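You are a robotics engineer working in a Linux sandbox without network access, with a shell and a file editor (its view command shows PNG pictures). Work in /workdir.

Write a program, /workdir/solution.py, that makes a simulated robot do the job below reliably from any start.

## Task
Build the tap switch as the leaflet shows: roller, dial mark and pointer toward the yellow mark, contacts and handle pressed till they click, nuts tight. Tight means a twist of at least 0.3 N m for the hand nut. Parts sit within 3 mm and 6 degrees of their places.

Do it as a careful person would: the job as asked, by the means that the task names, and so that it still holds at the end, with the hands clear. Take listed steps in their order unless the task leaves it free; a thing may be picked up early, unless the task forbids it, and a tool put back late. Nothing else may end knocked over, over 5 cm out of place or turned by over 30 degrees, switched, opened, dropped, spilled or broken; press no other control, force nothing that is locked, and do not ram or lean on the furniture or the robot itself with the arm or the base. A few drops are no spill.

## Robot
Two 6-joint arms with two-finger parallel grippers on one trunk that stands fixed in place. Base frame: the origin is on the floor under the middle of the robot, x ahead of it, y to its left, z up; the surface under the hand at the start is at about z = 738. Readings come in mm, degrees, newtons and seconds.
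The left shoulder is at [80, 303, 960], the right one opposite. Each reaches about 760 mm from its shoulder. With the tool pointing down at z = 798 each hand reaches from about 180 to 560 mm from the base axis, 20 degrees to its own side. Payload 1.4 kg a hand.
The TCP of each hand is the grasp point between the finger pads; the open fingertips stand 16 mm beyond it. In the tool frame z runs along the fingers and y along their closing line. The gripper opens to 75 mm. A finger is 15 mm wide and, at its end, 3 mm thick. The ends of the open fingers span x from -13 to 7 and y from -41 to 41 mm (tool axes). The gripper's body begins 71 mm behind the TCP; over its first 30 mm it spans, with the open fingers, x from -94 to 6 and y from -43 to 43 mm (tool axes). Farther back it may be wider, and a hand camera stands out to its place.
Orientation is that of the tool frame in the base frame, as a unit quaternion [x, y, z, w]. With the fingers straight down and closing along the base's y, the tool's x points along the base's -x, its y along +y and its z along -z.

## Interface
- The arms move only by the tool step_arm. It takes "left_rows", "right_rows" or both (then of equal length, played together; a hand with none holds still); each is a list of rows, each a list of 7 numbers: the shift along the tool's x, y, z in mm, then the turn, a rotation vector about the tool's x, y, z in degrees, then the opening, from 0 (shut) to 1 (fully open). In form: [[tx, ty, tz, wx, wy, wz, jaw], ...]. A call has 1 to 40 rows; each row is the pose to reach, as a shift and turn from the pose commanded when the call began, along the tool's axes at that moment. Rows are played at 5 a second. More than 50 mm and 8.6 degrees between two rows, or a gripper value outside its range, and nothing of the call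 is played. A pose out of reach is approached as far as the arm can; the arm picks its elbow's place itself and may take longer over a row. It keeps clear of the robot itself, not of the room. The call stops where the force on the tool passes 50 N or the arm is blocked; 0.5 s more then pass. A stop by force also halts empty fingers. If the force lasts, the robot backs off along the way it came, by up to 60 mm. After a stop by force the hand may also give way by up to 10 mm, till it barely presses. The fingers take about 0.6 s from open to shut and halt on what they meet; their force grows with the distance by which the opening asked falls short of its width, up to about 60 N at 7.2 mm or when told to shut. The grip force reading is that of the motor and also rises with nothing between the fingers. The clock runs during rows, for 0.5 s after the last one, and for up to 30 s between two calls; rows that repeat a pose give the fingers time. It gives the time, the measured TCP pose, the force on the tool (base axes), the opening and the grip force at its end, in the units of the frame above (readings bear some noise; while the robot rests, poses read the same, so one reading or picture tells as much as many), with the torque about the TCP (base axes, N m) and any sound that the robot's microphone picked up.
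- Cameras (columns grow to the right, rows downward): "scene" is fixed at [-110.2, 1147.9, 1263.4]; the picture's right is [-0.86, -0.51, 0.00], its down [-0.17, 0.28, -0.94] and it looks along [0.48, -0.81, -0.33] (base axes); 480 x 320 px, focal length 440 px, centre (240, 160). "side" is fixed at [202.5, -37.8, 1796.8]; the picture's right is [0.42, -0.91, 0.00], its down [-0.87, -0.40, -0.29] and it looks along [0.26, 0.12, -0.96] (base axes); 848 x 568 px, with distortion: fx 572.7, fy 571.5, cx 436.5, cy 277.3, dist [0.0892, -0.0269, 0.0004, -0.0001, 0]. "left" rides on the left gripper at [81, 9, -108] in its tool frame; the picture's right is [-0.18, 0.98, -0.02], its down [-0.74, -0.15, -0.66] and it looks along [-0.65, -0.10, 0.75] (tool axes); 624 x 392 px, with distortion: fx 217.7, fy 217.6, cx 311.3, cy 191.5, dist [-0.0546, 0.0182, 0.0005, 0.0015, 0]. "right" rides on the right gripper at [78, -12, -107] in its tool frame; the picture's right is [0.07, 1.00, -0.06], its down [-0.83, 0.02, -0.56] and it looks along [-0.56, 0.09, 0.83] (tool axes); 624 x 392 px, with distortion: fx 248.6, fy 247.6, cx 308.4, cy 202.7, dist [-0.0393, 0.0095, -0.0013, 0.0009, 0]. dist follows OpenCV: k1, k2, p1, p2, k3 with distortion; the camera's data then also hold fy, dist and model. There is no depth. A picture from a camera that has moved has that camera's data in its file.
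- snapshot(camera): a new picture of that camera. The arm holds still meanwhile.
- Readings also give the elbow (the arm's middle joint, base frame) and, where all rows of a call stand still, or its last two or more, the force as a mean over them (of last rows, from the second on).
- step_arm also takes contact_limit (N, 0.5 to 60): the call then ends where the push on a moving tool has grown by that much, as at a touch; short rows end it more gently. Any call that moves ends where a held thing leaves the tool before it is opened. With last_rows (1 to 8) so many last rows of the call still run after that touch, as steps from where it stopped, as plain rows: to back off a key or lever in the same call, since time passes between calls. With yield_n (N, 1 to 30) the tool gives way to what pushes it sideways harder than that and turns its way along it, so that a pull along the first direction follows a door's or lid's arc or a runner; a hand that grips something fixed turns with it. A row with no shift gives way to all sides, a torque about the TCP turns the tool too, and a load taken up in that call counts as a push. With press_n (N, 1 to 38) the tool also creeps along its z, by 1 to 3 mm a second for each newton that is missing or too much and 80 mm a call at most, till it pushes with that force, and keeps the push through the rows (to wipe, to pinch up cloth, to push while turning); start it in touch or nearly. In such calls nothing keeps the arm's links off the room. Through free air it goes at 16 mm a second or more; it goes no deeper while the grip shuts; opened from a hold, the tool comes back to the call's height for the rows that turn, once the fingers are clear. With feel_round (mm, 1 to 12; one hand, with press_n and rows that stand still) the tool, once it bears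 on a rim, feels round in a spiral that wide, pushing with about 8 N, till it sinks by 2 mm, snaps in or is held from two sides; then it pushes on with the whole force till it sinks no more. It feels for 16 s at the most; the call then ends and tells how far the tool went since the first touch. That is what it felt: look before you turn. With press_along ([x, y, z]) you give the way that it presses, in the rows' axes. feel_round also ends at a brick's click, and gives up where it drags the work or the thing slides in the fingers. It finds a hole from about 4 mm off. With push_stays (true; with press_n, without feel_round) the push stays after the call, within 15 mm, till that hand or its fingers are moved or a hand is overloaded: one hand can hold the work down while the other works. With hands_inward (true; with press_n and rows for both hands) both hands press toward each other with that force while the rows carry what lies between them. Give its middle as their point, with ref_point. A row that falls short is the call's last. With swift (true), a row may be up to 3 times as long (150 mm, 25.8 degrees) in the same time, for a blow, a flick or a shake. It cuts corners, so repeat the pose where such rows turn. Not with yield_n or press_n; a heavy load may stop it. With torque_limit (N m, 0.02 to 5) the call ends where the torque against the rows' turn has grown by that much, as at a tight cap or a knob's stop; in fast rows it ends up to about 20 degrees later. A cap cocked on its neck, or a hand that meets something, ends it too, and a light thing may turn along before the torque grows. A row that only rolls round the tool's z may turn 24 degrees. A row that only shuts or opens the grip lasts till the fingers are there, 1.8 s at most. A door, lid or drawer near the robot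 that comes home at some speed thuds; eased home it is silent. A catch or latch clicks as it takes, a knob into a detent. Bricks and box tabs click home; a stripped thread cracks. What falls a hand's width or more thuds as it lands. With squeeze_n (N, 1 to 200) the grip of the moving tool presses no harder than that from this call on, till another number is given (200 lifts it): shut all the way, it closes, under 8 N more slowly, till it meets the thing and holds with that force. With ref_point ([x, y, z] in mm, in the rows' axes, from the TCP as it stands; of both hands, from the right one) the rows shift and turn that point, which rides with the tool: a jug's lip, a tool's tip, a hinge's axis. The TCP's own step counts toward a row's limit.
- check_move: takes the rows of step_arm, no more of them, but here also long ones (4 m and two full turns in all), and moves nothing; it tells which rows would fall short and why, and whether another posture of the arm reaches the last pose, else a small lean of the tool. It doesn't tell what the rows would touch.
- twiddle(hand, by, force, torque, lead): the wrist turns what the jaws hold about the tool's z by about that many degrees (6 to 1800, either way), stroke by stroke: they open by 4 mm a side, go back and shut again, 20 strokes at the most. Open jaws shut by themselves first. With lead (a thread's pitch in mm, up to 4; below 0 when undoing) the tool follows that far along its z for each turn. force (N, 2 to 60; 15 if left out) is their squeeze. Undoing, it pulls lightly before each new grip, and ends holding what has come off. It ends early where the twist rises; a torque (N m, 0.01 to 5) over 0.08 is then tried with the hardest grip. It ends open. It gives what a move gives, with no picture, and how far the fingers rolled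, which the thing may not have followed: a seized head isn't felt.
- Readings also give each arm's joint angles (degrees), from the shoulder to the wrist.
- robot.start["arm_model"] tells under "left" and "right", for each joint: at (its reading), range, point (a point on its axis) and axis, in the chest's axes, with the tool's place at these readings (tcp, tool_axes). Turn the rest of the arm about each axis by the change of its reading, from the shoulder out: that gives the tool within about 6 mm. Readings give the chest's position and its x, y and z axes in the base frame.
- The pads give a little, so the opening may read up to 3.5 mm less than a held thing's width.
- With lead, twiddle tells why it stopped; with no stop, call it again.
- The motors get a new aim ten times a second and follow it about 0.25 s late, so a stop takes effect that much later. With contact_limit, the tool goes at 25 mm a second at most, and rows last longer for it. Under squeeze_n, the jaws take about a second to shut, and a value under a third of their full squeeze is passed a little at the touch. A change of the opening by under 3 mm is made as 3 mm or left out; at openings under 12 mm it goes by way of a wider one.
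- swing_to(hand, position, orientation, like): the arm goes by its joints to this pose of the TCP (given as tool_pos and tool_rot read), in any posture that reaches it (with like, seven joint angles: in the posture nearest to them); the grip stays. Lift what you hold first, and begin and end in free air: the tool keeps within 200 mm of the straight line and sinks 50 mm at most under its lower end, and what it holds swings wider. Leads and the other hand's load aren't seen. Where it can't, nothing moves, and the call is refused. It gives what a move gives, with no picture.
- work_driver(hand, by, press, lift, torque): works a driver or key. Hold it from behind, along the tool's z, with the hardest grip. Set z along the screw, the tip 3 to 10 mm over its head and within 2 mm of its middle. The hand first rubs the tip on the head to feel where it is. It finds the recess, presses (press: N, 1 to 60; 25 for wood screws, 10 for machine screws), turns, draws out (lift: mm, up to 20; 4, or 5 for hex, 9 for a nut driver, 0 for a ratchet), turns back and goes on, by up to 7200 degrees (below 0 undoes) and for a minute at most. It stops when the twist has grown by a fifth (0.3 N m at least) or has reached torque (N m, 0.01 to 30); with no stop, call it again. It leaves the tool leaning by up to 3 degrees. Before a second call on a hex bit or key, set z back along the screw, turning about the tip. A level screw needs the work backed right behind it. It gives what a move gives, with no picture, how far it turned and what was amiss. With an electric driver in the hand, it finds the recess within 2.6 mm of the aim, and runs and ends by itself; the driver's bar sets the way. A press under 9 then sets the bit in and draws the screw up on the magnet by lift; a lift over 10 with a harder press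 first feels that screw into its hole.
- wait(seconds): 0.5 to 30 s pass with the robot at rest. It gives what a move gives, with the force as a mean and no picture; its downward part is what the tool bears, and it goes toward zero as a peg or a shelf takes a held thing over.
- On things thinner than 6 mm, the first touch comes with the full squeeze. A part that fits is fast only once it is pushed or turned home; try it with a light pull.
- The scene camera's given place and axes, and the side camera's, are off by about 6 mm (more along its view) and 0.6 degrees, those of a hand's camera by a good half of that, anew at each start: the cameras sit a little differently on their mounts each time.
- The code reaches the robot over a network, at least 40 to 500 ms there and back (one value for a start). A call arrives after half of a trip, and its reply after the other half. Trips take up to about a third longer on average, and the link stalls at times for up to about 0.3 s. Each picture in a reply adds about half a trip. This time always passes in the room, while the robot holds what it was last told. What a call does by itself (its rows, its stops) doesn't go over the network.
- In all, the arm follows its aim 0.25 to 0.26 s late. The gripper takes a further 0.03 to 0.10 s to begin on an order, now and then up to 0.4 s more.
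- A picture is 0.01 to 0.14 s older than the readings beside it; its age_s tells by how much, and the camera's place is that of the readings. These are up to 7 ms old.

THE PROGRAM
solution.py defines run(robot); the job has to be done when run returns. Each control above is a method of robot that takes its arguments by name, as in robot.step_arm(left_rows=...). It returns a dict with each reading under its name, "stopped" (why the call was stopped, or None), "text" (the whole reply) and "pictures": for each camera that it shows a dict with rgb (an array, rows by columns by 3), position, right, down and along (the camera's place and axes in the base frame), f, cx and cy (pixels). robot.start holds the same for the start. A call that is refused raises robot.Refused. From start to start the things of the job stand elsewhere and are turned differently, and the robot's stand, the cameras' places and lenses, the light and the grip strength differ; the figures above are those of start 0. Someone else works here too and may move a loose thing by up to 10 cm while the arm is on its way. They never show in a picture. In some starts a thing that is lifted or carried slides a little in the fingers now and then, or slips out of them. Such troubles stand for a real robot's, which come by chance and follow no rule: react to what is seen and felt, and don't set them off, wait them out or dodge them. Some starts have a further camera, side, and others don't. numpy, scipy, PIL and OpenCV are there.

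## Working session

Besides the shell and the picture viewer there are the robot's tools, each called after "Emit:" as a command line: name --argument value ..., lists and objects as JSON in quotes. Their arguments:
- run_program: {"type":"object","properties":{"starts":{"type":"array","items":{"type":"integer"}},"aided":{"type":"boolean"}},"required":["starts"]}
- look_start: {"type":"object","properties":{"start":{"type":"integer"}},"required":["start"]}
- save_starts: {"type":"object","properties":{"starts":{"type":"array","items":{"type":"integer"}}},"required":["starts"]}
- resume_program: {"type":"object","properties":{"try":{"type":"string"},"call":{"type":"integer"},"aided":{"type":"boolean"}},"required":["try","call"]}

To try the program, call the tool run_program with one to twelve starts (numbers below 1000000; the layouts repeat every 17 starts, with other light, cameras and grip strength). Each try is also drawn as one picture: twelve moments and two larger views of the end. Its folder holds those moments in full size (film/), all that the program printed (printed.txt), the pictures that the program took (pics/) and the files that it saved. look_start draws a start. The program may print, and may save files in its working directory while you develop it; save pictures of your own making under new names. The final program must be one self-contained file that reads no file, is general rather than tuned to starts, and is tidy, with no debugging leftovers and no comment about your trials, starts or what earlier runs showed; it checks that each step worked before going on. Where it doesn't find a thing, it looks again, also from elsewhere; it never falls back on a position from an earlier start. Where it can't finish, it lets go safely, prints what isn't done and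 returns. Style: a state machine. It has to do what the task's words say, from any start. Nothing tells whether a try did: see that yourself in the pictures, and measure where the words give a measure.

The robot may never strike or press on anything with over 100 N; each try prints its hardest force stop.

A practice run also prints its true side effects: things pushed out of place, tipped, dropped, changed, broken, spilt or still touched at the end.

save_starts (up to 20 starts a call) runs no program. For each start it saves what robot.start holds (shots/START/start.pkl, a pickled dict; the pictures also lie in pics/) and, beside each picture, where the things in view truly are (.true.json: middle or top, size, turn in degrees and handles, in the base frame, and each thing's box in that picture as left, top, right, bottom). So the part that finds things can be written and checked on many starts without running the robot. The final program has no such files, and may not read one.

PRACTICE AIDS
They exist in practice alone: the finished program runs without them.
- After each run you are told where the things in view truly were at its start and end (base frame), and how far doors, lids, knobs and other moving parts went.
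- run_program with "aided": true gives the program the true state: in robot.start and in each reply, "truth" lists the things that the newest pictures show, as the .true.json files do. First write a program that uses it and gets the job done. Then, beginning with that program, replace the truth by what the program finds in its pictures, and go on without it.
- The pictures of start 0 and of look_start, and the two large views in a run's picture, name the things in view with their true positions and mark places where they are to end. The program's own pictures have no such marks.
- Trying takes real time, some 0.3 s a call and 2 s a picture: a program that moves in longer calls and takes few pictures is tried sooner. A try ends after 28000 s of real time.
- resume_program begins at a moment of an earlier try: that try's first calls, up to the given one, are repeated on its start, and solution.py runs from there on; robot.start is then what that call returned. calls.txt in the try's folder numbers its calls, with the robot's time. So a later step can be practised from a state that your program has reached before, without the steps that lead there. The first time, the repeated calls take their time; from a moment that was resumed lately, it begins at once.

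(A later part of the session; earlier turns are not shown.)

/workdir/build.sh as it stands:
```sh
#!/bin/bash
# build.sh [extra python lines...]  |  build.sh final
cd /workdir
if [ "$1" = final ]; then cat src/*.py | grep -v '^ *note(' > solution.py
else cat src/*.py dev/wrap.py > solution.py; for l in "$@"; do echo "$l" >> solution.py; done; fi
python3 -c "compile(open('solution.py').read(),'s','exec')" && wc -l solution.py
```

Emit:
run_program --starts '[204,205,206,207,208,209,210,211,212,213]'

```text
start 204: the program ran to its end; ended at 1388 s after 612 calls; force stops 0; side effects: none; picture: runs/040_start204/film.png
truly, at the start (base frame, mm): tap switch base middle [348.0, 56.0, 788.0], turned -5.0 degrees; rotor middle [444.0, 317.0, 774.0], turned 35.0 degrees; spacer middle [474.0, 206.0, 762.0], turned 33.0 degrees; spacer middle [651.0, 394.0, 762.0], turned -96.0 degrees; dial plate middle [620.0, -209.0, 757.0], turned -87.0 degrees; fixed contact middle [512.0, 30.0, 746.0], turned -24.0 degrees; fixed contact middle [593.0, 98.0, 746.0], turned 93.0 degrees; fixed contact middle [496.0, 265.0, 746.0], turned 99.0 degrees; fixed contact middle [761.0, -179.0, 746.0], turned 177.0 degrees; fixed contact middle [378.0, 303.0, 746.0], turned -84.0 degrees; fixed contact middle [445.0, 252.0, 746.0], turned 118.0 degrees; hand nut middle [316.0, -211.0, 748.0], turned -130.0 degrees; hand nut middle [478.0, 472.0, 748.0], turned 45.0 degrees; pointer handle middle [410.0, -286.0, 751.0], turned -3.0 degrees
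truly, at the end (base frame, mm): tap switch base middle [316.0, 1.0, 788.0], turned 28.0 degrees; rotor middle [322.0, -11.0, 803.0], turned 27.0 degrees; spacer middle [245.0, -36.0, 791.0], turned 29.0 degrees; spacer middle [386.0, 38.0, 791.0], turned 109.0 degrees; dial plate middle [317.0, 2.0, 819.0], turned 27.0 degrees; fixed contact middle [314.0, -38.0, 780.0], turned -15.0 degrees; fixed contact middle [281.0, -17.0, 780.0], turned 32.0 degrees; fixed contact middle [350.0, 19.0, 780.0], turned -104.0 degrees; fixed contact middle [348.0, -20.0, 780.0], turned 107.0 degrees; fixed contact middle [283.0, 22.0, 780.0], turned 12.0 degrees; fixed contact middle [317.0, 40.0, 780.0], turned -155.0 degrees; hand nut middle [245.0, -36.0, 833.0], turned 7.0 degrees; hand nut middle [386.0, 38.0, 833.0], turned -65.0 degrees; pointer handle middle [315.0, 3.0, 839.0], turned 27.0 degrees

start 205: the program ran to its end; ended at 1575 s after 749 calls; force stops 0; side effects: none; picture: runs/040_start205/film.png
truly, at the start (base frame, mm): tap switch base middle [540.0, -12.0, 793.0], turned -90.0 degrees; rotor middle [528.0, 188.0, 780.0], turned 167.0 degrees; spacer middle [382.0, 35.0, 769.0], turned -157.0 degrees; spacer middle [605.0, 272.0, 769.0], turned 79.0 degrees; dial plate middle [652.0, -269.0, 766.0], turned -84.0 degrees; fixed contact middle [613.0, 102.0, 755.0], turned 141.0 degrees; fixed contact middle [317.0, 227.0, 755.0], turned 0.0 degrees; fixed contact middle [430.0, 171.0, 755.0], turned -30.0 degrees; fixed contact middle [693.0, 97.0, 755.0], turned 146.0 degrees; fixed contact middle [547.0, 125.0, 755.0], turned -4.0 degrees; fixed contact middle [484.0, 240.0, 755.0], turned 4.0 degrees; hand nut middle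 [554.0, -248.0, 757.0], turned 156.0 degrees; hand nut middle [422.0, -98.0, 757.0], turned 15.0 degrees; pointer handle middle [381.0, -22.0, 760.0], turned -166.0 degrees
truly, at the end (base frame, mm): tap switch base middle [328.0, 7.0, 793.0], turned 3.0 degrees; rotor middle [329.0, -6.0, 807.0], turned 3.0 degrees; spacer middle [256.0, 4.0, 795.0], turned 59.0 degrees; spacer middle [400.0, 10.0, 795.0], turned 130.0 degrees; dial plate middle [329.0, 7.0, 821.0], turned 3.0 degrees; fixed contact middle [363.0, 9.0, 786.0], turned -92.0 degrees; fixed contact middle [312.0, -24.0, 786.0], turned 51.0 degrees; fixed contact middle [310.0, 36.0, 786.0], turned 40.0 degrees; fixed contact middle [347.0, -22.0, 786.0], turned 13.0 degrees; fixed contact middle [345.0, 38.0, 786.0], turned -104.0 degrees; fixed contact middle [294.0, 5.0, 786.0], turned 47.0 degrees; hand nut middle [400.0, 10.0, 833.0], turned -65.0 degrees; hand nut middle [257.0, 4.0, 833.0], turned -75.0 degrees; pointer handle middle [328.0, 9.0, 839.0], turned 3.0 degrees
SET_DOWN: the right hand lost its hold

start 206: the program ran to its end; ended at 1355 s after 596 calls; force stops 0; side effects: none; picture: runs/040_start206/film.png
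truly, at the start (base frame, mm): tap switch base middle [539.0, -63.0, 781.0], turned -109.0 degrees; rotor middle [412.0, 217.0, 768.0], turned 58.0 degrees; spacer middle [405.0, 97.0, 757.0], turned 156.0 degrees; spacer middle [528.0, 157.0, 757.0], turned -156.0 degrees; dial plate middle [590.0, -295.0, 752.0], turned -91.0 degrees; fixed contact middle [414.0, 12.0, 741.0], turned 16.0 degrees; fixed contact middle [610.0, 87.0, 741.0], turned -142.0 degrees; fixed contact middle [451.0, 260.0, 741.0], turned 106.0 degrees; fixed contact middle [523.0, 280.0, 741.0], turned -122.0 degrees; fixed contact middle [565.0, 216.0, 741.0], turned 92.0 degrees; fixed contact middle [462.0, 374.0, 741.0], turned 152.0 degrees; hand nut middle [395.0, 279.0, 744.0], turned -36.0 degrees; hand nut middle [378.0, -65.0, 744.0], turned 3.0 degrees; pointer handle middle [410.0, -292.0, 747.0], turned 130.0 degrees
truly, at the end (base frame, mm): tap switch base middle [349.0, -5.0, 781.0], turned 153.0 degrees; rotor middle [354.0, 6.0, 796.0], turned 154.0 degrees; spacer middle [282.0, 29.0, 784.0], turned -150.0 degrees; spacer middle [416.0, -39.0, 784.0], turned -24.0 degrees; dial plate middle [349.0, -6.0, 810.0], turned 153.0 degrees; fixed contact middle [347.0, 31.0, 774.0], turned 13.0 degrees; fixed contact middle [381.0, -22.0, 774.0], turned -121.0 degrees; fixed contact middle [318.0, -25.0, 774.0], turned -10.0 degrees; fixed contact middle [351.0, -41.0, 774.0], turned 99.0 degrees; fixed contact middle [379.0, 15.0, 774.0], turned 82.0 degrees; fixed contact middle [316.0, 12.0, 774.0], turned -32.0 degrees; hand nut middle [415.0, -39.0, 823.0], turned -101.0 degrees; hand nut middle [282.0, 29.0, 823.0], turned -101.0 degrees; pointer handle middle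 [347.0, -7.0, 830.0], turned 153.0 degrees

start 207: the program ran to its end; ended at 1167 s after 419 calls; force stops 0; side effects: none; picture: runs/040_start207/film.png
truly, at the start (base frame, mm): tap switch base middle [576.0, 246.0, 776.0], turned -92.0 degrees; rotor middle [482.0, 408.0, 764.0], turned 97.0 degrees; spacer middle [614.0, 382.0, 752.0], turned -177.0 degrees; spacer middle [499.0, -73.0, 752.0], turned 135.0 degrees; dial plate middle [687.0, -111.0, 749.0], turned -87.0 degrees; fixed contact middle [568.0, -187.0, 738.0], turned 70.0 degrees; fixed contact middle [469.0, 359.0, 738.0], turned 55.0 degrees; fixed contact middle [655.0, 420.0, 738.0], turned -37.0 degrees; fixed contact middle [610.0, -66.0, 738.0], turned 10.0 degrees; fixed contact middle [531.0, 397.0, 738.0], turned -85.0 degrees; fixed contact middle [504.0, -200.0, 738.0], turned -55.0 degrees; hand nut middle [520.0, 443.0, 740.0], turned 66.0 degrees; hand nut middle [395.0, 407.0, 740.0], turned 166.0 degrees; pointer handle middle [380.0, 72.0, 743.0], turned 56.0 degrees
truly, at the end (base frame, mm): tap switch base middle [576.0, 246.0, 776.0], turned -92.0 degrees; rotor middle [482.0, 408.0, 764.0], turned 97.0 degrees; spacer middle [614.0, 382.0, 752.0], turned -177.0 degrees; spacer middle [499.0, -73.0, 752.0], turned 135.0 degrees; dial plate middle [687.0, -111.0, 749.0], turned -87.0 degrees; fixed contact middle [568.0, -187.0, 738.0], turned 70.0 degrees; fixed contact middle [469.0, 359.0, 738.0], turned 55.0 degrees; fixed contact middle [655.0, 420.0, 738.0], turned -37.0 degrees; fixed contact middle [610.0, -66.0, 738.0], turned 10.0 degrees; fixed contact middle [531.0, 397.0, 738.0], turned -85.0 degrees; fixed contact middle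 [504.0, -200.0, 738.0], turned -55.0 degrees; hand nut middle [520.0, 443.0, 740.0], turned 66.0 degrees; hand nut middle [395.0, 407.0, 740.0], turned 166.0 degrees; pointer handle middle [380.0, 72.0, 743.0], turned 56.0 degrees
Not done: 6 x contact not fitted.
Not done: 1 x rotor not fitted.
Not done: 2 x spacer not fitted.
Not done: 1 x dial plate not fitted.
Not done: 2 x hand nut not fitted.
Not done: 1 x handle not fitted.

start 208: the program ran to its end; ended at 1430 s after 630 calls; force stops 0; side effects: none; picture: runs/040_start208/film.png
truly, at the start (base frame, mm): tap switch base middle [394.0, 123.0, 788.0], turned -177.0 degrees; rotor middle [347.0, -30.0, 775.0], turned 84.0 degrees; spacer middle [331.0, 308.0, 764.0], turned 76.0 degrees; spacer middle [512.0, 289.0, 764.0], turned -120.0 degrees; dial plate middle [675.0, -143.0, 760.0], turned -84.0 degrees; fixed contact middle [439.0, 278.0, 749.0], turned 173.0 degrees; fixed contact middle [581.0, 174.0, 749.0], turned -136.0 degrees; fixed contact middle [635.0, 142.0, 749.0], turned 3.0 degrees; fixed contact middle [386.0, 470.0, 749.0], turned 163.0 degrees; fixed contact middle [510.0, -135.0, 749.0], turned 110.0 degrees; fixed contact middle [553.0, 373.0, 749.0], turned 52.0 degrees; hand nut middle [497.0, 363.0, 751.0], turned 36.0 degrees; hand nut middle [682.0, 497.0, 751.0], turned 148.0 degrees; pointer handle middle [565.0, 86.0, 754.0], turned 68.0 degrees
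truly, at the end (base frame, mm): tap switch base middle [323.0, 13.0, 788.0], turned -113.0 degrees; rotor middle [311.0, 18.0, 802.0], turned -113.0 degrees; spacer middle [352.0, 81.0, 791.0], turned -105.0 degrees; spacer middle [293.0, -56.0, 791.0], turned 24.0 degrees; dial plate middle [323.0, 13.0, 817.0], turned -113.0 degrees; fixed contact middle [345.0, -16.0, 781.0], turned -158.0 degrees; fixed contact middle [337.0, 46.0, 781.0], turned 71.0 degrees; fixed contact middle [301.0, 42.0, 781.0], turned 66.0 degrees; fixed contact middle [359.0, 17.0, 781.0], turned -65.0 degrees; fixed contact middle [309.0, -20.0, 781.0], turned 68.0 degrees; fixed contact middle [287.0, 8.0, 781.0], turned 60.0 degrees; hand nut middle [352.0, 81.0, 830.0], turned 22.0 degrees; hand nut middle [294.0, -55.0, 830.0], turned 48.0 degrees; pointer handle middle [325.0, 12.0, 836.0], turned -113.0 degrees
PICK_UP: the fingers missed the contact

start 209: the program ran to its end; ended at 1336 s after 589 calls; force stops 0; side effects: none; picture: runs/040_start209/film.png
truly, at the start (base frame, mm): tap switch base middle [582.0, 60.0, 788.0], turned -68.0 degrees; rotor middle [649.0, 255.0, 775.0], turned 162.0 degrees; spacer middle [395.0, -193.0, 764.0], turned -131.0 degrees; spacer middle [445.0, 84.0, 764.0], turned 36.0 degrees; dial plate middle [660.0, -230.0, 760.0], turned -80.0 degrees; fixed contact middle [538.0, -139.0, 749.0], turned 138.0 degrees; fixed contact middle [685.0, 161.0, 749.0], turned -80.0 degrees; fixed contact middle [511.0, 259.0, 749.0], turned 3.0 degrees; fixed contact middle [458.0, 189.0, 749.0], turned -128.0 degrees; fixed contact middle [450.0, -116.0, 749.0], turned -9.0 degrees; fixed contact middle [409.0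, 368.0, 749.0], turned -88.0 degrees; hand nut middle [419.0, 258.0, 751.0], turned 161.0 degrees; hand nut middle [550.0, -242.0, 751.0], turned -89.0 degrees; pointer handle middle [412.0, -35.0, 754.0], turned 153.0 degrees
truly, at the end (base frame, mm): tap switch base middle [351.0, -18.0, 794.0], turned 149.0 degrees; rotor middle [649.0, 255.0, 775.0], turned 162.0 degrees; spacer middle [395.0, -193.0, 764.0], turned -131.0 degrees; spacer middle [375.0, 138.0, 764.0], turned 62.0 degrees; dial plate middle [660.0, -230.0, 760.0], turned -80.0 degrees; fixed contact middle [538.0, -139.0, 749.0], turned 138.0 degrees; fixed contact middle [685.0, 161.0, 749.0], turned -80.0 degrees; fixed contact middle [320.0, -1.0, 786.0], turned 42.0 degrees; fixed contact middle [342.0, -49.0, 789.0], turned 94.0 degrees; fixed contact middle [378.0, -86.0, 749.0], turned 84.0 degrees; fixed contact middle [409.0, 368.0, 749.0], turned -88.0 degrees; hand nut middle [419.0, 258.0, 751.0], turned 161.0 degrees; hand nut middle [550.0, -242.0, 751.0], turned -89.0 degrees; pointer handle middle [273.0, -153.0, 754.0], turned 79.0 degrees
INSERT: the contact doesn't go on
The contact is not in its place.
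Not done: 5 x contact not fitted.
Not done: 1 x rotor not fitted.
Not done: 2 x spacer not fitted.
Not done: 1 x dial plate not fitted.
Not done: 2 x hand nut not fitted.
Not done: 1 x handle not fitted.

start 210: the program ran to its end; ended at 1361 s after 627 calls; force stops 0; side effects: none; picture: runs/040_start210/film.png
truly, at the start (base frame, mm): tap switch base middle [572.0, -121.0, 790.0], turned -9.0 degrees; rotor middle [513.0, -478.0, 778.0], turned -110.0 degrees; spacer middle [362.0, -11.0, 766.0], turned -115.0 degrees; spacer middle [369.0, -126.0, 766.0], turned -41.0 degrees; dial plate middle [660.0, -391.0, 761.0], turned -79.0 degrees; fixed contact middle [375.0, -174.0, 750.0], turned 29.0 degrees; fixed contact middle [498.0, 187.0, 750.0], turned 65.0 degrees; fixed contact middle [328.0, -494.0, 750.0], turned -3.0 degrees; fixed contact middle [449.0, 85.0, 750.0], turned -173.0 degrees; fixed contact middle [527.0, 277.0, 750.0], turned -66.0 degrees; fixed contact middle [527.0, 108.0, 750.0], turned -161.0 degrees; hand nut middle [393.0, -76.0, 753.0], turned -112.0 degrees; hand nut middle [447.0, -199.0, 753.0], turned -120.0 degrees; pointer handle middle [460.0, -353.0, 756.0], turned 177.0 degrees
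truly, at the end (base frame, mm): tap switch base middle [327.0, 1.0, 790.0], turned -26.0 degrees; rotor middle [321.0, -11.0, 805.0], turned -26.0 degrees; spacer middle [259.0, 34.0, 793.0], turned 100.0 degrees; spacer middle [395.0, -33.0, 793.0], turned -164.0 degrees; dial plate middle [327.0, 1.0, 820.0], turned -26.0 degrees; fixed contact middle [296.0, -20.0, 783.0], turned -37.0 degrees; fixed contact middle [294.0, 17.0, 783.0], turned -55.0 degrees; fixed contact middle [357.0, 21.0, 783.0], turned -129.0 degrees; fixed contact middle [324.0, 37.0, 783.0], turned -87.0 degrees; fixed contact middle [360.0, -16.0, 783.0], turned -146.0 degrees; hand nut middle [394.0, -33.0, 833.0], turned 114.0 degrees; hand nut middle [259.0, 34.0, 833.0], turned 9.0 degrees; pointer handle middle [327.0, 2.0, 840.0], turned -26.0 degrees

start 211: the program ran to its end; ended at 1438 s after 612 calls; force stops 0; side effects: none; picture: runs/040_start211/film.png
truly, at the start (base frame, mm): tap switch base middle [523.0, 70.0, 780.0], turned -93.0 degrees; rotor middle [297.0, -148.0, 768.0], turned 171.0 degrees; spacer middle [674.0, 47.0, 757.0], turned -128.0 degrees; spacer middle [628.0, 160.0, 757.0], turned 116.0 degrees; dial plate middle [591.0, -239.0, 753.0], turned -100.0 degrees; fixed contact middle [514.0, -131.0, 742.0], turned -102.0 degrees; fixed contact middle [493.0, 247.0, 742.0], turned -164.0 degrees; fixed contact middle [358.0, -319.0, 742.0], turned 76.0 degrees; fixed contact middle [611.0, -46.0, 742.0], turned 174.0 degrees; fixed contact middle [642.0, 379.0, 742.0], turned -122.0 degrees; fixed contact middle [412.0, -114.0, 742.0], turned 161.0 degrees; hand nut middle [538.0, 381.0, 744.0], turned 0.0 degrees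; hand nut middle [332.0, -19.0, 744.0], turned 118.0 degrees; pointer handle middle [485.0, -297.0, 747.0], turned -9.0 degrees
truly, at the end (base frame, mm): tap switch base middle [325.0, 14.0, 780.0], turned 23.0 degrees; rotor middle [330.0, 2.0, 795.0], turned 21.0 degrees; spacer middle [393.0, 42.0, 783.0], turned 112.0 degrees; spacer middle [258.0, -14.0, 783.0], turned 86.0 degrees; dial plate middle [326.0, 13.0, 809.0], turned 23.0 degrees; fixed contact middle [292.0, 0.0, 773.0], turned 35.0 degrees; fixed contact middle [330.0, 49.0, 773.0], turned -168.0 degrees; fixed contact middle [321.0, -22.0, 773.0], turned 7.0 degrees; fixed contact middle [358.0, 27.0, 773.0], turned -116.0 degrees; fixed contact middle [354.0, -8.0, 773.0], turned -62.0 degrees; fixed contact middle [297.0, 35.0, 773.0], turned 26.0 degrees; hand nut middle [393.0, 42.0, 822.0], turned 36.0 degrees; hand nut middle [258.0, -15.0, 822.0], turned -103.0 degrees; pointer handle middle [324.0, 15.0, 828.0], turned 23.0 degrees

start 212: the program ran to its end; ended at 1318 s after 592 calls; force stops 0; side effects: none; picture: runs/040_start212/film.png
truly, at the start (base frame, mm): tap switch base middle [551.0, 75.0, 782.0], turned -74.0 degrees; rotor middle [443.0, 299.0, 771.0], turned 127.0 degrees; spacer middle [351.0, 31.0, 760.0], turned 36.0 degrees; spacer middle [508.0, 510.0, 760.0], turned -125.0 degrees; dial plate middle [604.0, -147.0, 757.0], turned -104.0 degrees; fixed contact middle [455.0, 467.0, 746.0], turned 36.0 degrees; fixed contact middle [461.0, -69.0, 746.0], turned 106.0 degrees; fixed contact middle [385.0, 174.0, 746.0], turned -174.0 degrees; fixed contact middle [439.0, 376.0, 746.0], turned -55.0 degrees; fixed contact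 middle [383.0, -204.0, 746.0], turned 93.0 degrees; fixed contact middle [596.0, 290.0, 746.0], turned 75.0 degrees; hand nut middle [466.0, 405.0, 748.0], turned 178.0 degrees; hand nut middle [511.0, 401.0, 748.0], turned -95.0 degrees; pointer handle middle [744.0, -101.0, 751.0], turned -152.0 degrees
truly, at the end (base frame, mm): tap switch base middle [326.0, -3.0, 782.0], turned -147.0 degrees; rotor middle [319.0, 7.0, 796.0], turned -146.0 degrees; spacer middle [267.0, -40.0, 785.0], turned -169.0 degrees; spacer middle [383.0, 35.0, 785.0], turned -15.0 degrees; dial plate middle [326.0, -4.0, 809.0], turned -147.0 degrees; fixed contact middle [324.0, 31.0, 776.0], turned 46.0 degrees; fixed contact middle [297.0, -21.0, 776.0], turned -27.0 degrees; fixed contact middle [354.0, 16.0, 776.0], turned 18.0 degrees; fixed contact middle [355.0, -18.0, 776.0], turned -120.0 degrees; fixed contact middle [327.0, -36.0, 776.0], turned -45.0 degrees; fixed contact middle [296.0, 13.0, 776.0], turned -88.0 degrees; hand nut middle [268.0, -40.0, 821.0], turned 109.0 degrees; hand nut middle [383.0, 35.0, 821.0], turned -3.0 degrees; pointer handle middle [326.0, -5.0, 827.0], turned -147.0 degrees

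start 213: the program ran to its end; ended at 1458 s after 590 calls; force stops 0; side effects: none; picture: runs/040_start213/film.png
truly, at the start (base frame, mm): tap switch base middle [506.0, -113.0, 776.0], turned -71.0 degrees; rotor middle [586.0, 245.0, 764.0], turned -88.0 degrees; spacer middle [556.0, 120.0, 753.0], turned -117.0 degrees; spacer middle [352.0, -152.0, 753.0], turned 92.0 degrees; dial plate middle [569.0, -343.0, 750.0], turned -102.0 degrees; fixed contact middle [338.0, 77.0, 739.0], turned -83.0 degrees; fixed contact middle [400.0, 43.0, 739.0], turned 133.0 degrees; fixed contact middle [478.0, 116.0, 739.0], turned -24.0 degrees; fixed contact middle [482.0, -393.0, 739.0], turned -163.0 degrees; fixed contact middle [439.0, 256.0, 739.0], turned 111.0 degrees; fixed contact middle [572.0, 171.0, 739.0], turned -138.0 degrees; hand nut middle [314.0, -45.0, 741.0], turned 59.0 degrees; hand nut middle [406.0, -356.0, 741.0], turned 64.0 degrees; pointer handle middle [621.0, -117.0, 744.0], turned 164.0 degrees
truly, at the end (base frame, mm): tap switch base middle [339.0, 17.0, 776.0], turned 9.0 degrees; rotor middle [340.0, 5.0, 790.0], turned 9.0 degrees; spacer middle [409.0, 28.0, 779.0], turned -156.0 degrees; spacer middle [267.0, 5.0, 779.0], turned 114.0 degrees; dial plate middle [339.0, 16.0, 804.0], turned 9.0 degrees; fixed contact middle [326.0, -15.0, 770.0], turned -154.0 degrees; fixed contact middle [317.0, 44.0, 770.0], turned 71.0 degrees; fixed contact middle [304.0, 11.0, 770.0], turned -37.0 degrees; fixed contact middle [361.0, -10.0, 770.0], turned 174.0 degrees; fixed contact middle [351.0, 50.0, 770.0], turned 129.0 degrees; fixed contact middle [373.0, 23.0, 770.0], turned -9.0 degrees; hand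 nut middle [268.0, 6.0, 817.0], turned -126.0 degrees; hand nut middle [410.0, 29.0, 817.0], turned -109.0 degrees; pointer handle middle [338.0, 19.0, 823.0], turned 9.0 degrees
```

View /workdir/runs/040_start207/film.png

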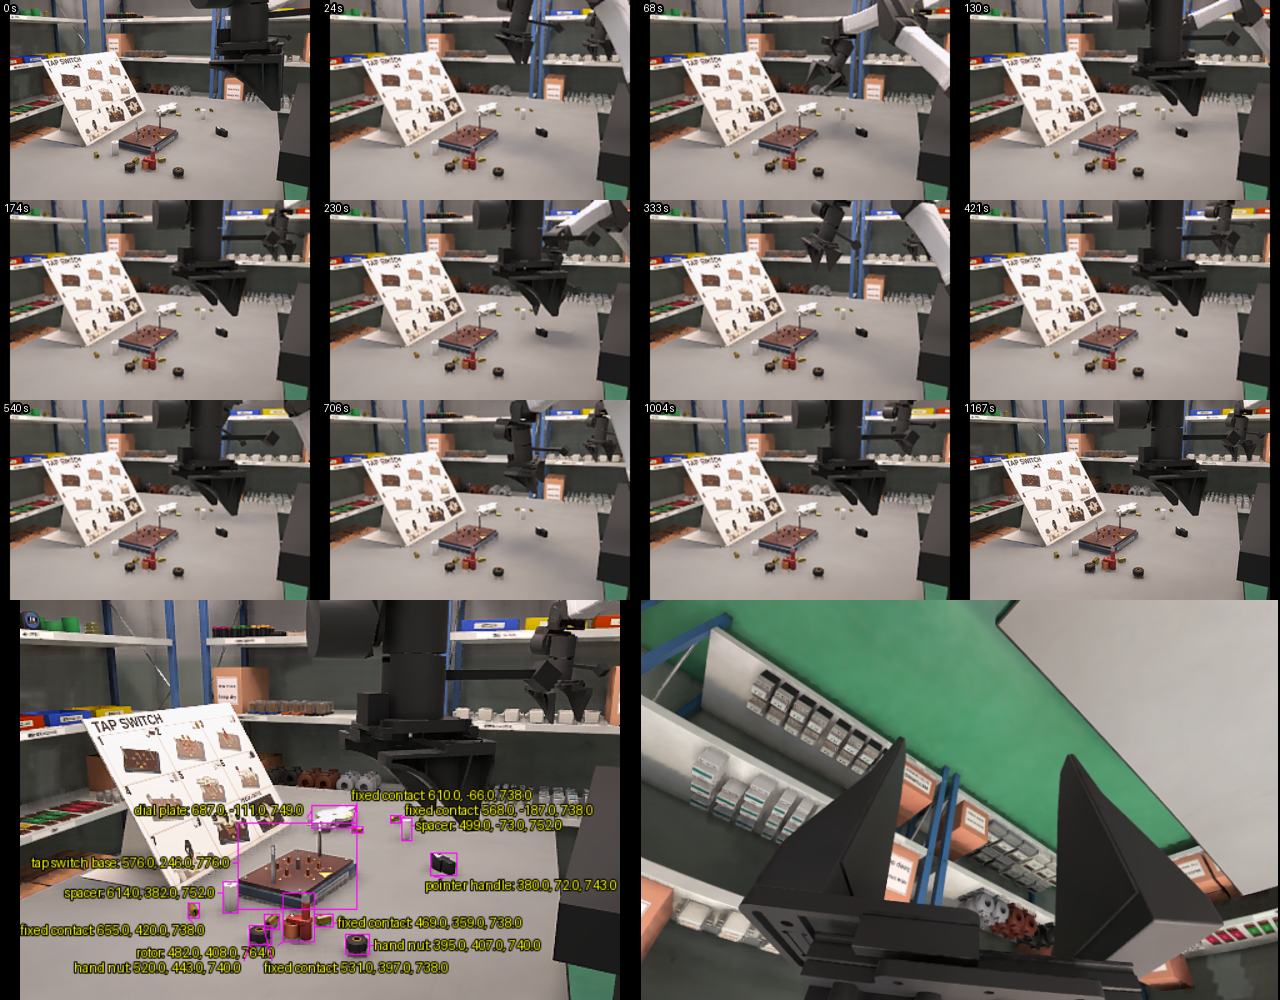

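View /workdir/runs/040_start209/film.png

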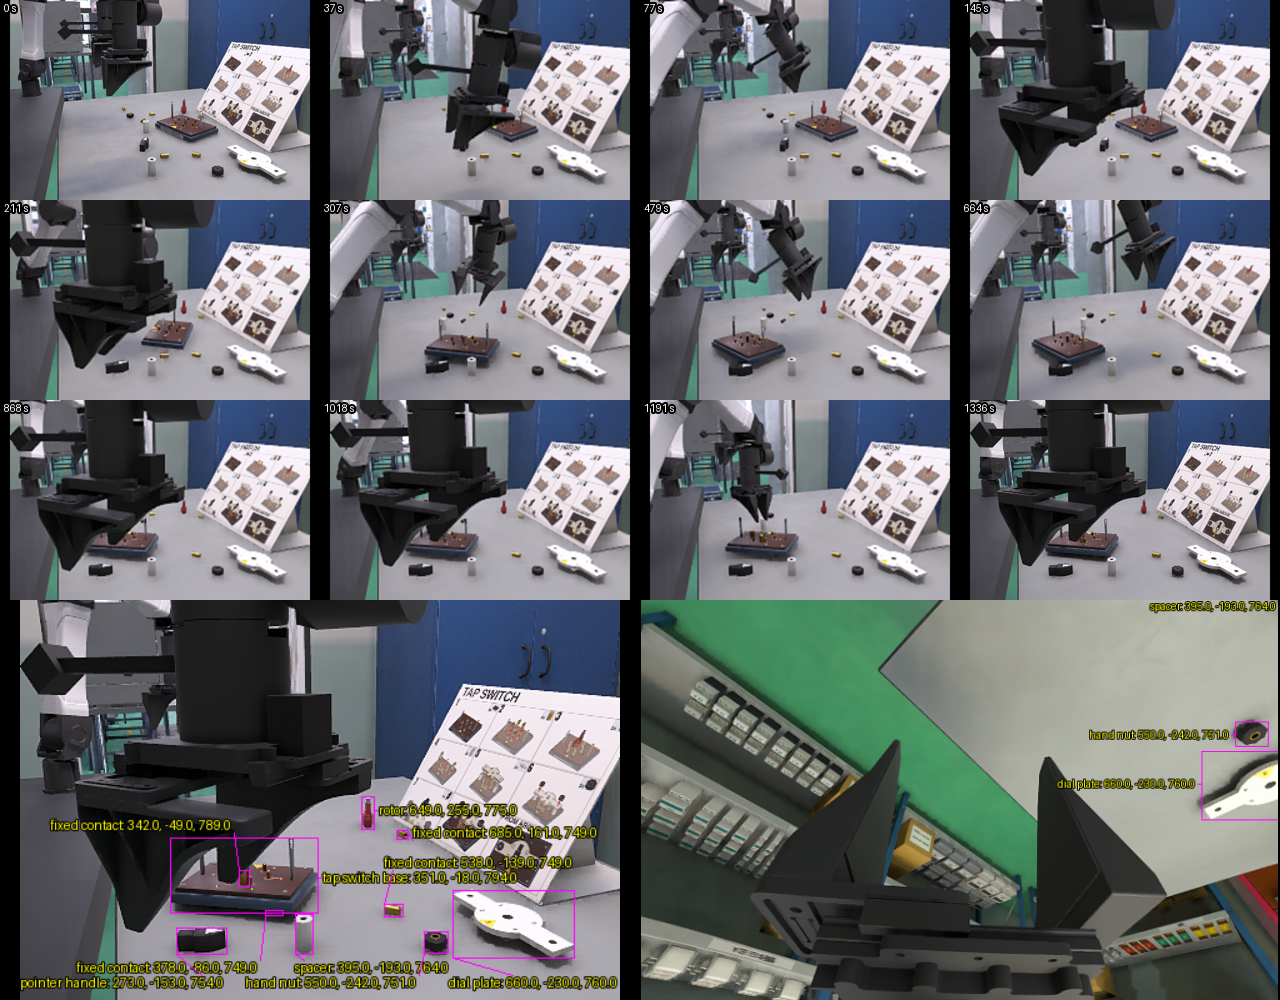

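```bash
cd /workdir && cat dev/wrap.py && cat src/h_bench.py
```

```text
# ---- dev wrapper
import pickle,time,traceback,os
np.set_printoptions(precision=1,suppress=True,linewidth=250,legacy='1.25')
cv2.setNumThreads(1)
LOG=open('notes.txt','w');TXT=open('texts.txt','w');NOW=dict(t=0,n=0,pic=0,truth=[])
def _fmt(x): return '%.1f'%x if isinstance(x,(float,np.floating)) else str(x)
def note(*a,view=None,items=(),job=None,loud=0):
    s='%d %.0fs '%(NOW['n'],NOW['t'])+' '.join(map(_fmt,a))
    if view is not None:
        NOW['pic']+=1;os.makedirs('ov',exist_ok=True);s+=' [ov%d]'%NOW['pic']
        im=cv2.resize(np.clip(view.rgb*190,0,255).astype(np.uint8)[:,:,::-1],None,fx=2,fy=2,interpolation=cv2.INTER_CUBIC)
        for sh,T in items:
            for p in Outline(view,sh,T).pixels: cv2.circle(im,tuple(np.round((p*2+.5)*8).astype(int).tolist()),5,(0,255,0),-1,cv2.LINE_AA,3)
        cv2.imwrite('ov/%d.jpg'%NOW['pic'],im[::-1,::-1])
        pickle.dump(dict(text=s,k=view.k,view={a:b for a,b in view.__dict__.items() if a not in('rgb','free','arm')},scale=JOB[0].bench.calibration.scale,table=JOB[0].bench.table,
            items=[(_name(sh),T) for sh,T in items],fit=NOW.get('fit'),things=[(_name(sh),T) for sh,T in JOB[0].bench.things()]),open('ov/%d.pkl'%NOW['pic'],'wb'))
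    print(s,file=LOG,flush=True)
    if job is not None and a[1]=='PLAN':
        os.makedirs('st',exist_ok=True);
        st=dict(errors=[x.errors for x in job.arms],eyes=[x.eye for x in job.arms],cal=(job.bench.calibration.scale,job.bench.calibration.table,job.bench.calibration.stands,[(s[0].hand,*s[1:]) for s in job.bench.calibration.sightings]),base=job.bench.base.pose,parts=[(p.kind.name,p.pose,p.seat) for p in job.bench.parts],fix=[T for s,T in job.bench.fixtures if s is STAND],leaf=[(s.radius/LEAFLET.radius,T) for s,T in job.bench.fixtures if s is not STAND],arm=job.arm.hand,jaws=[x.jaw for x in job.arms],last=NOW['last'])
        pickle.dump(st,open('st/%d.pkl'%NOW['n'],'wb'))
        if STOP(job): raise SystemExit
JOB=[]
_init=Job.__init__
def _init2(s,r): JOB.append(s);_init(s,r)
Job.__init__=_init2
def _name(sh):
    K=JOB[0].bench.kinds
    return ([k.name for k in [K.base,*K.order] if k.shape is sh]+['gripper'])[0]
_fit=fit
def fit(view,shape,T,doubt,screens=(),*a,**k):
    NOW['fit']=(_name(shape),T,doubt,[(_name(s),S) for s,S in screens],a,k,bool(view.free.all()))
    return _fit(view,shape,T,doubt,screens,*a,**k)
_look=Arm.look
def _look2(s,table):
    v=_look(s,table);v.k,v.width,v.tool,v.hand,v.truth=NOW['n'],s.width,s.pose,s.hand,NOW['truth']
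    v.white=NOW['rgb'].reshape(-1,3).mean(0)/v.rgb.reshape(-1,3).mean(0,dtype=float);os.makedirs('lk',exist_ok=True)
    cv2.imwrite('lk/%d.png'%v.k,NOW['rgb'][:,:,::-1],[cv2.IMWRITE_PNG_COMPRESSION,1])
    pickle.dump({a:b for a,b in v.__dict__.items() if a not in('rgb','free','arm')},open('lk/%d.pkl'%v.k,'wb'))
    return v
Arm.look=_look2
_print=print
def print(*a,**k):
    if 'file' not in k: note('PRINT',*a)
    _print(*a,**k)
class Proxy:
    def __init__(s,r): s._r=r;s.start=r.start;s.Refused=r.Refused
    def __getattr__(s,n):
        def call(**k):
            NOW['n']+=1;r=getattr(s._r,n)(**k);NOW['t']=r.get('time_s',NOW['t'])
            if n=='snapshot': NOW['rgb']=r['pictures'][k['camera']]['rgb'];NOW['truth']=r.get('truth',[])
            else:
                NOW['last']={a:b for a,b in r.items() if a!='pictures'}
                skip=('left_','right_','chest','time_s','truth','left joints allow','right joints allow');h=k.get('hand') or ('left' if 'left_rows' in k else 'right')
                _print(NOW['n'],NOW['t'],n,{a:(len(b) if 'rows' in a else np.round(b,2) if isinstance(b,list) else b) for a,b in k.items()},r.get(h+'_tool_pos'),r.get(h+'_width'),r.get(h+'_wrist_force'),r.get('stopped') or '',' | '.join(l for l in r['text'].split('\n') if not l.startswith(skip)),{a:b for a,b in r.items() if not a.startswith(skip) and a not in('text','pictures','stopped')},file=TXT,flush=True)
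            return r
        return call
RESUME=None
STOP=lambda job:False
def run(robot):
    t0=time.process_time()
    try:
        if RESUME:
            st=pickle.load(open('/workdir/runs/%s/st/%d.pkl'%RESUME,'rb'));px=Proxy(robot);NOW['n']=RESUME[1]
            px.start={**px.wait(seconds=.5),'pictures':{h:px.snapshot(camera=h)['pictures'][h] for h in HANDS}}
            job=Job(px);B=job.bench;C=B.calibration;A=dict(zip(HANDS,job.arms))
            for a,e,y,j in zip(job.arms,st['errors'],st['eyes'],st['jaws']): a.errors,a.eye,a.jaw=e,y,j
            C.scale,C.table,C.stands,sg=st['cal'];C.sightings=[(A[s[0]],*s[1:]) for s in sg];B.kinds.rescale(C.scale);K={k.name:k for k in B.kinds.order}
            B.base=Part(B.kinds.base,st['base']);B.parts=[Part(K[n],T,s,s is not None) for n,T,s in st['parts']];B.fixtures=[(STAND,T) for T in st['fix']]+[(LEAFLET.scaled(s),T) for s,T in st.get('leaf',[])];job.arm=A[st['arm']]
            job.run(State.PLAN)
        else: Job(Proxy(robot)).run()
    except SystemExit: pass
    except Exception: print(traceback.format_exc()[-900:])
    import resource
    note('cpu',time.process_time()-t0,'MB',resource.getrusage(0).ru_maxrss//1024)


@dataclass(eq=False)
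class Part:
    kind: Kind
    pose: np.ndarray
    seat: np.ndarray = None  # its pose on the base, once it is fitted
    fast: bool = False  # whether it has also been pressed home or tightened
    tries: int = 0  # to make it fast
    surprises: int = 0  # how often in a row a hand has seen it away from where it was thought to lie


def patches(views, colour, z, radius, area):
    """The places (x, y) on a level where the views agree on a patch of colour, the clearest first."""
    cell = max(2.2, radius / 12)
    xs, ys = (np.arange(low - 2 * radius, high + 2 * radius, cell) for low, high in area)
    grid = np.stack(np.broadcast_arrays(xs[:, None], ys, z), -1)
    votes, total = 0.0, 0.05
    for view in views:
        pixels = view.pixels(grid)
        weight = view.shows(pixels) * np.clip(unit(view.pose[:3, 3] - grid)[..., 2] - 0.4, 0, 1)
        votes, total = votes + weight * colour(view.sample(pixels)), total + weight
    votes, n = np.float32(votes / total), int(2 * radius / cell)
    r = cell * np.hypot(*np.mgrid[-n:n + 1, -n:n + 1]) / radius
    inside, around = r <= 1, (r > 1.3) & (r <= 2)
    contrast = cv2.filter2D(votes, -1, inside / inside.sum() - around / around.sum())
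    peaks = (contrast >= cv2.dilate(contrast, np.uint8(r <= 1.5))) & (contrast > 0.1)
    peaks[:n] = peaks[-n:] = peaks[:, :n] = peaks[:, -n:] = False
    return sorted(zip(grid[peaks][:, :2], contrast[peaks]), key=lambda patch: -patch[1])


def best_views(views, shape, T):
    x, y, z = point(T, shape.middle)
    around = circle(shape.radius, z, x, y, n=8)
    return sorted(views, key=lambda view: length(view.pose[:3, 3] - (x, y, z))
                  / (0.01 + view.shows(view.pixels(around)).mean() ** 2))[:4]


class Bench:
    """What is known of the things on the table."""
    AREA = np.array([(190, 800), (-580, 580)])
    SURE, LIKELY = 0.5, 0.27  # share of its contours that a thing has to show anywhere, and where it is expected
    EXACT = 0.68  # share of its contours that the base shows if its pose is just right

    def __init__(self, arms):
        self.calibration, self.kinds = Calibration(arms), Catalogue()
        self.base, self.parts, self.fixtures = None, [], []
        self.base_moved = False

    @property
    def table(self):
        return self.calibration.table

    def things(self, without=()):
        known = [part for part in [self.base, *self.parts] if part and part not in without]
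        return [(part.kind.shape, part.pose if part.seat is None else self.base.pose @ part.seat) for part in known]

    def relief(self, without=(), extra=()):
        return Relief(self.table, [*self.things(without), *self.fixtures, *extra])

    def fitted(self, kind=None):
        return [part for part in self.parts if part.seat is not None and kind in (None, part.kind)]

    @property
    def loose(self):
        return [part for part in self.parts if part.seat is None]

    @property
    def due(self):
        """The loose parts whose turn comes first."""
        kind = min((part.kind for part in self.loose), key=self.kinds.order.index)
        return [part for part in self.loose if part.kind is kind]

    def riders(self, T):
        """The fitted parts as they would stand if the base had a pose."""
        return [(part.kind.shape, T @ part.seat) for part in self.fitted()]

    def missing(self, kind):
        return len(kind.seats) - sum(part.kind is kind for part in self.parts)

    @property
    def complete(self):
        return not any(map(self.missing, self.kinds.order))

    def occupied(self, p):
        return any(shape.hides(point(inverse(T), [*p[:2], self.table])[None], point(inverse(T), [*p[:2], 1200]), 2)[0]
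                   for shape, T in self.things())

    def locate(self, part, views, slack, turn=12, enough=SURE):
        """Refines a resting part's pose, which may be so many mm and degrees off, and tells how well it shows."""
        T, shape, screens = part.pose, part.kind.shape, self.things([part])
        # The height is told from the size only for a big thing, or where the arm is so stretched that it sags.
        sagging = len(views) == 1 and views[0].joints[2] < 55
        rise, tilt = (4, 0.7) if shape.is_big else (7, 0.7) if sagging else (0.7 * len(views), 0.2)
        doubt, scores, shares = spread(slack, slack, rise, tilt, tilt, turn), [0.0], [0.05]
        for view in views:
            slide = 2 * np.sqrt(doubt[0, 0] + doubt[1, 1]) * view.focal[0] / length(view.pose[:3, 3] - T[:3, 3])
            found = fit(view, shape, T, doubt, screens, int(np.clip(slide, 3, 36)))
            if shape.is_big and found.score < self.EXACT:  # it may lie aslant on something
                aslant = fit(view, shape, found.pose, doubt + spread(2, 2, 2, 6, 6, 0), screens, 4)
                found = aslant if aslant.score > max(found.score + 0.12, self.SURE) else found
            scores.append(found.score), shares.append(found.share ** 2)
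            if found.score > enough:
                T, doubt = found.pose, 2 * found.doubt + spread(1.5, 1.5, 1, 0.05, 0.05, 1)
        rise = 0 if shape.is_big else T[2, 3] - part.pose[2, 3]
        if part.kind is self.kinds.contact and self.bore_shows(T, views, screens) < 0:
            T = T @ shift(z=2 * shape.middle[2]) @ UPSIDE_DOWN
        return Fit(shift(z=-rise) @ T, doubt, np.average(scores, weights=shares), np.sqrt(max(shares)), rise)

    def sight_base(self, view):
        """The base's pose as one view has it, which makes up for the arm's errors in that posture."""
        shape, T = self.kinds.base.shape, self.base.pose
        others = self.things([self.base, *self.fitted()])

        def fit_from(guess, slide):
            return fit(view, shape, guess, spread(4, 4, 3, 0.5, 0.5, 2), others + self.riders(guess), slide)

        found = fit_from(T, 12)
        if found.score < self.EXACT:
            turns = rot("z", range(-15, 16, 5))
            found = best_fit([found, *(fit_from(fit_from(guess, 24).pose, 0) for guess in T @ turns)])
        off = difference(found.pose, T)
        if found.score > self.EXACT and (length(off[:2]) > 5 or abs(off[5]) > 2):  # it has slid
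            self.base.pose = nudged(T, off * (1, 1, 0, 0, 0, 1))
        return found

    def shows_seated(self, part, view):
        home = shift(z=part.kind.short) @ self.sight_base(view).pose @ part.seat
        found = fit(view, part.kind.shape, home, spread(0.4, 0.4, 6, 0.5, 0.5, 3), self.things([part]), 12)
        note("seated", part.kind.name, found.score * 100, found.share * 100, difference(found.pose, home), view=view, items=[(part.kind.shape, found.pose)], loud=1)
        return found.score > self.LIKELY and abs(found.pose[2, 3] - home[2, 3]) < 5

    def bore_shows(self, T, views, screens):
        """Above 0 if a contact's dark bore is at the end where the pose has it, below 0 if it is at the other."""
        evidence, half = 0.0, self.kinds.contact.shape.middle[2]
        for view in views:
            eye = view.pose[:3, 3]
            facing = unit(point(inverse(T), eye) - half * Z)[2]
            z = half * (1 + np.sign(facing))
            rings = np.vstack([circle(1, z, n=10), circle(4.4, z, n=10)])
            points = apply(T, rings)
            hidden = any(s.hides(apply(inverse(S), points), point(inverse(S), eye), 0).any() for s, S in screens)
            if abs(facing) > 0.25 + 0.3 / len(views) and view.shows(view.pixels(points)).all() and not hidden:
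                green = view.sample(view.pixels(apply(T @ shift(*np.mgrid[-2:3, -2:3].reshape(2, -1)), rings)))[..., 1]
                darkest = (green[:, :10].mean(1) / (np.percentile(green[:, 10:], 20, axis=1) + 1e-3)).min()
                evidence += np.clip(darkest - 0.69, -0.35, 0.2) * facing ** 3 / length(eye - points[0]) ** 2
        return evidence

    def guesses(self, kind, rest, place, views, slack):
        """The likeliest poses of a kind that rests in a given way with its patch at a place, and its best views."""
        patch = point(rest, kind.patch)
        turns = [0] if len(kind.twins(rest)) > 1 else np.arange(0, 360, 10 if kind.shape.is_big else 22.5)
        guesses = shift(*place, self.table) @ rot("z", turns) @ shift(*-patch[:2]) @ rest
        views = best_views(views, kind.shape, guesses[0])
        reach = int(slack * views[0].focal[0] / length(views[0].pose[:3, 3] - guesses[0, :3, 3])) + 2
        outlines = [Outline(views[0], kind.shape, T, most=120) for T in guesses]
        matches = np.array([o.best_slide(reach)[1] if len(o.points) > 5 else 0 for o in outlines])
        return guesses[np.argsort(-matches)[:3]], views

    def matches(self, kind, views, area, slack, count):
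        """Merits and poses of what looks like a kind, the best first. Odd rests are tried only if need be."""
        matches = []
        for i, rest in enumerate(kind.rests):
            places = patches(views, kind.colour, self.table + point(rest, kind.patch)[2], kind.patch_radius, area)
            for place, contrast in itertools.islice((p for p in places if not self.occupied(p[0])), count + 9):
                if sum(merit > 0.95 for merit, _ in matches) < count:
                    guesses, nearest = self.guesses(kind, rest, place, views, slack)
                    found = best_fit(self.locate(Part(kind, T), nearest, slack) for T in guesses)
                    matches.append((found.score + 0.4 * min(contrast, 0.7) - 0.1 * (i > 0), found.pose))
            if sum(merit > 0.85 for merit, _ in matches) >= count:
                break
        note(kind.name, [(round(m, 2), T[:3, 3].round(), round(T[2, 2], 1)) for m, T in sorted(matches, key=lambda m: -m[0])[:count + 2]])
        return sorted(matches, key=lambda match: -match[0])

    def refresh(self, views):
        """Follows loose parts that have shifted a little, and forgets those that are gone from their places."""
        for part in self.loose:
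            found = self.locate(part, best_views(views, part.kind.shape, part.pose), 7)
            note("refresh", part.kind.name, found.score * 100, found.share * 100, difference(found.pose, part.pose)) if found.share > 0.9 and (found.score < 0.5 or length(found.pose[:3, 3] - part.pose[:3, 3]) > 8) else 0
            if found.score > self.SURE:
                part.pose = found.pose
            elif found.score < self.LIKELY and found.share > 0.9:
                self.parts.remove(part)

    def discover(self, views, area=AREA):
        """Adds the missing parts that the views show, and gives the places of the best doubtful matches."""
        doubtful = {}
        self.refresh(views)
        for kind in sorted(self.kinds.order, key=lambda kind: -kind.shape.radius) * 2:
            slack = 3 + min(kind.shape.radius / 5, 8)
            for merit, T in self.matches(kind, views, area, slack, self.missing(kind)) if self.missing(kind) else ():
                if self.missing(kind) and not self.occupied(point(T, kind.shape.middle)):
                    if merit > 0.72:
                        self.parts.append(Part(kind, T))
                    else:
                        doubtful.setdefault(kind, T[:3, 3])
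        return [place for kind, place in doubtful.items() if self.missing(kind)]

    def discover_base(self, views):
        """Finds the base roughly, in views whose poses may still be some degrees off."""
        kind, plate = self.kinds.base, self.kinds.plate
        mark = point(plate.seats[0], plate.patch) if self.fitted(plate) else MARK * self.calibration.scale
        top = self.table + BASE_HEIGHT
        places = [place for place, _ in patches(views, kind.colour, top, kind.patch_radius, self.AREA)]
        for place in ([self.base.pose[:2, 3]] if self.base else []) + places[:4]:
            for view in self.guesses(kind, kind.rests[0], place, views, 0)[1]:
                found = best_fit(fit(view, kind.shape, T, spread(30, 30, 20, 4, 4, 6), (), 40, (8, 5, 3, 1.5))
                                 for T in self.guesses(kind, kind.rests[0], place, [view], 40)[0])
                found = fit(view, kind.shape, found.pose, spread(5, 5, 5, 1, 1, 1), self.riders(found.pose))
                either_way = found.pose @ rot("z", [0, 180])
                marks = view.pixels(point(either_way, mark))
                yellow = view.sample(marks) @ (0, 1, -1)
                note("base", place, found.score * 100, found.pose[:3, 3], yellow * 100, view.shows(marks))
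                if found.score > self.SURE and view.shows(marks).all() and np.ptp(yellow) > 0.15:
                    self.base = Part(kind, either_way[yellow.argmax()])
                    return True
        return False

    def discover_leaflet(self, views):
        """Adds the leaflet to the fixtures, where the views best show its nine pictures and the blank between them."""
        sheet = apply(SHEET, flat(PRINTED + BLANK, 0))
        guesses = np.mgrid[600:841:20, -360:361:15, -21:22:7, 95:106:10].reshape(4, -1).T  # x, y, turn, size in %
        for step in 1, 0.6, 0.3, 0.15, 0:
            poses = shift(*guesses.T[:2], self.table) @ rot("z", guesses[:, 2])
            points, votes, total = apply(poses, guesses[:, 3, None, None] / 100 * sheet), 0.0, 0.5
            for view in views:
                pixels = view.pixels(points)
                votes, total = votes + view.shows(pixels) * view.sample(pixels).min(-1), total + view.shows(pixels)
            printed, blank = np.hsplit(votes / total, [len(PRINTED)])
            contrast = blank.mean(1) - blank.std(1) - printed.mean(1)
            best = contrast.argmax()
            found = LEAFLET.scaled(guesses[best, 3] / 100), poses[best]
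            note("leaflet", guesses[best], contrast[best] * 100) if step in (0, 1) else 0
            guesses = guesses[best] + step * (np.mgrid[:5, :5, :5, :5].reshape(4, -1).T - 2) * (10, 10, 4, 4)
        if contrast[best] > 0.08:
            self.fixtures.append(found)

    def calibrate(self, views):
        """Learns from views of the base where it now stands, and corrects their poses."""
        calibration, earlier, table = self.calibration, len(self.calibration.sightings), self.table
        calibration.stands.append(np.r_[self.base.pose[:2, 3], heading(self.base.pose[:2, 0])])
        for slide, reaches in (36, (8, 5, 3, 1.5)), (0, (4, 2.5, 1.5)):
            del calibration.sightings[earlier:]
            for view in views:
                found = fit(view, self.kinds.base.shape, calibration.base, spread(20, 20, 20, 4, 4, 4),
                            self.things([self.base]), slide, reaches)
                if found.score > self.SURE and found.share > (0.22 if self.fitted(self.kinds.plate) else 0.4):
                    calibration.add(view, found)
            calibration.solve()
            self.kinds.rescale(calibration.scale)
            for view in views:
                view.pose = view.arm.forward(view.joints, view.arm.errors) @ view.rounding @ view.arm.eye
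        self.base.pose, self.base_moved = calibration.base, False
        for part in self.loose:
            part.pose = shift(z=self.table - table) @ part.pose
        note("calibrated", len(views), len(calibration.sightings) - earlier, round(calibration.scale * 100, 1), calibration.table, calibration.stands[-1], *[a.errors for a in calibration.arms])
```

```bash
cd /workdir && ./build.sh "STOP=lambda job: NOW['t']>520"
```

```text
2034 solution.py
```

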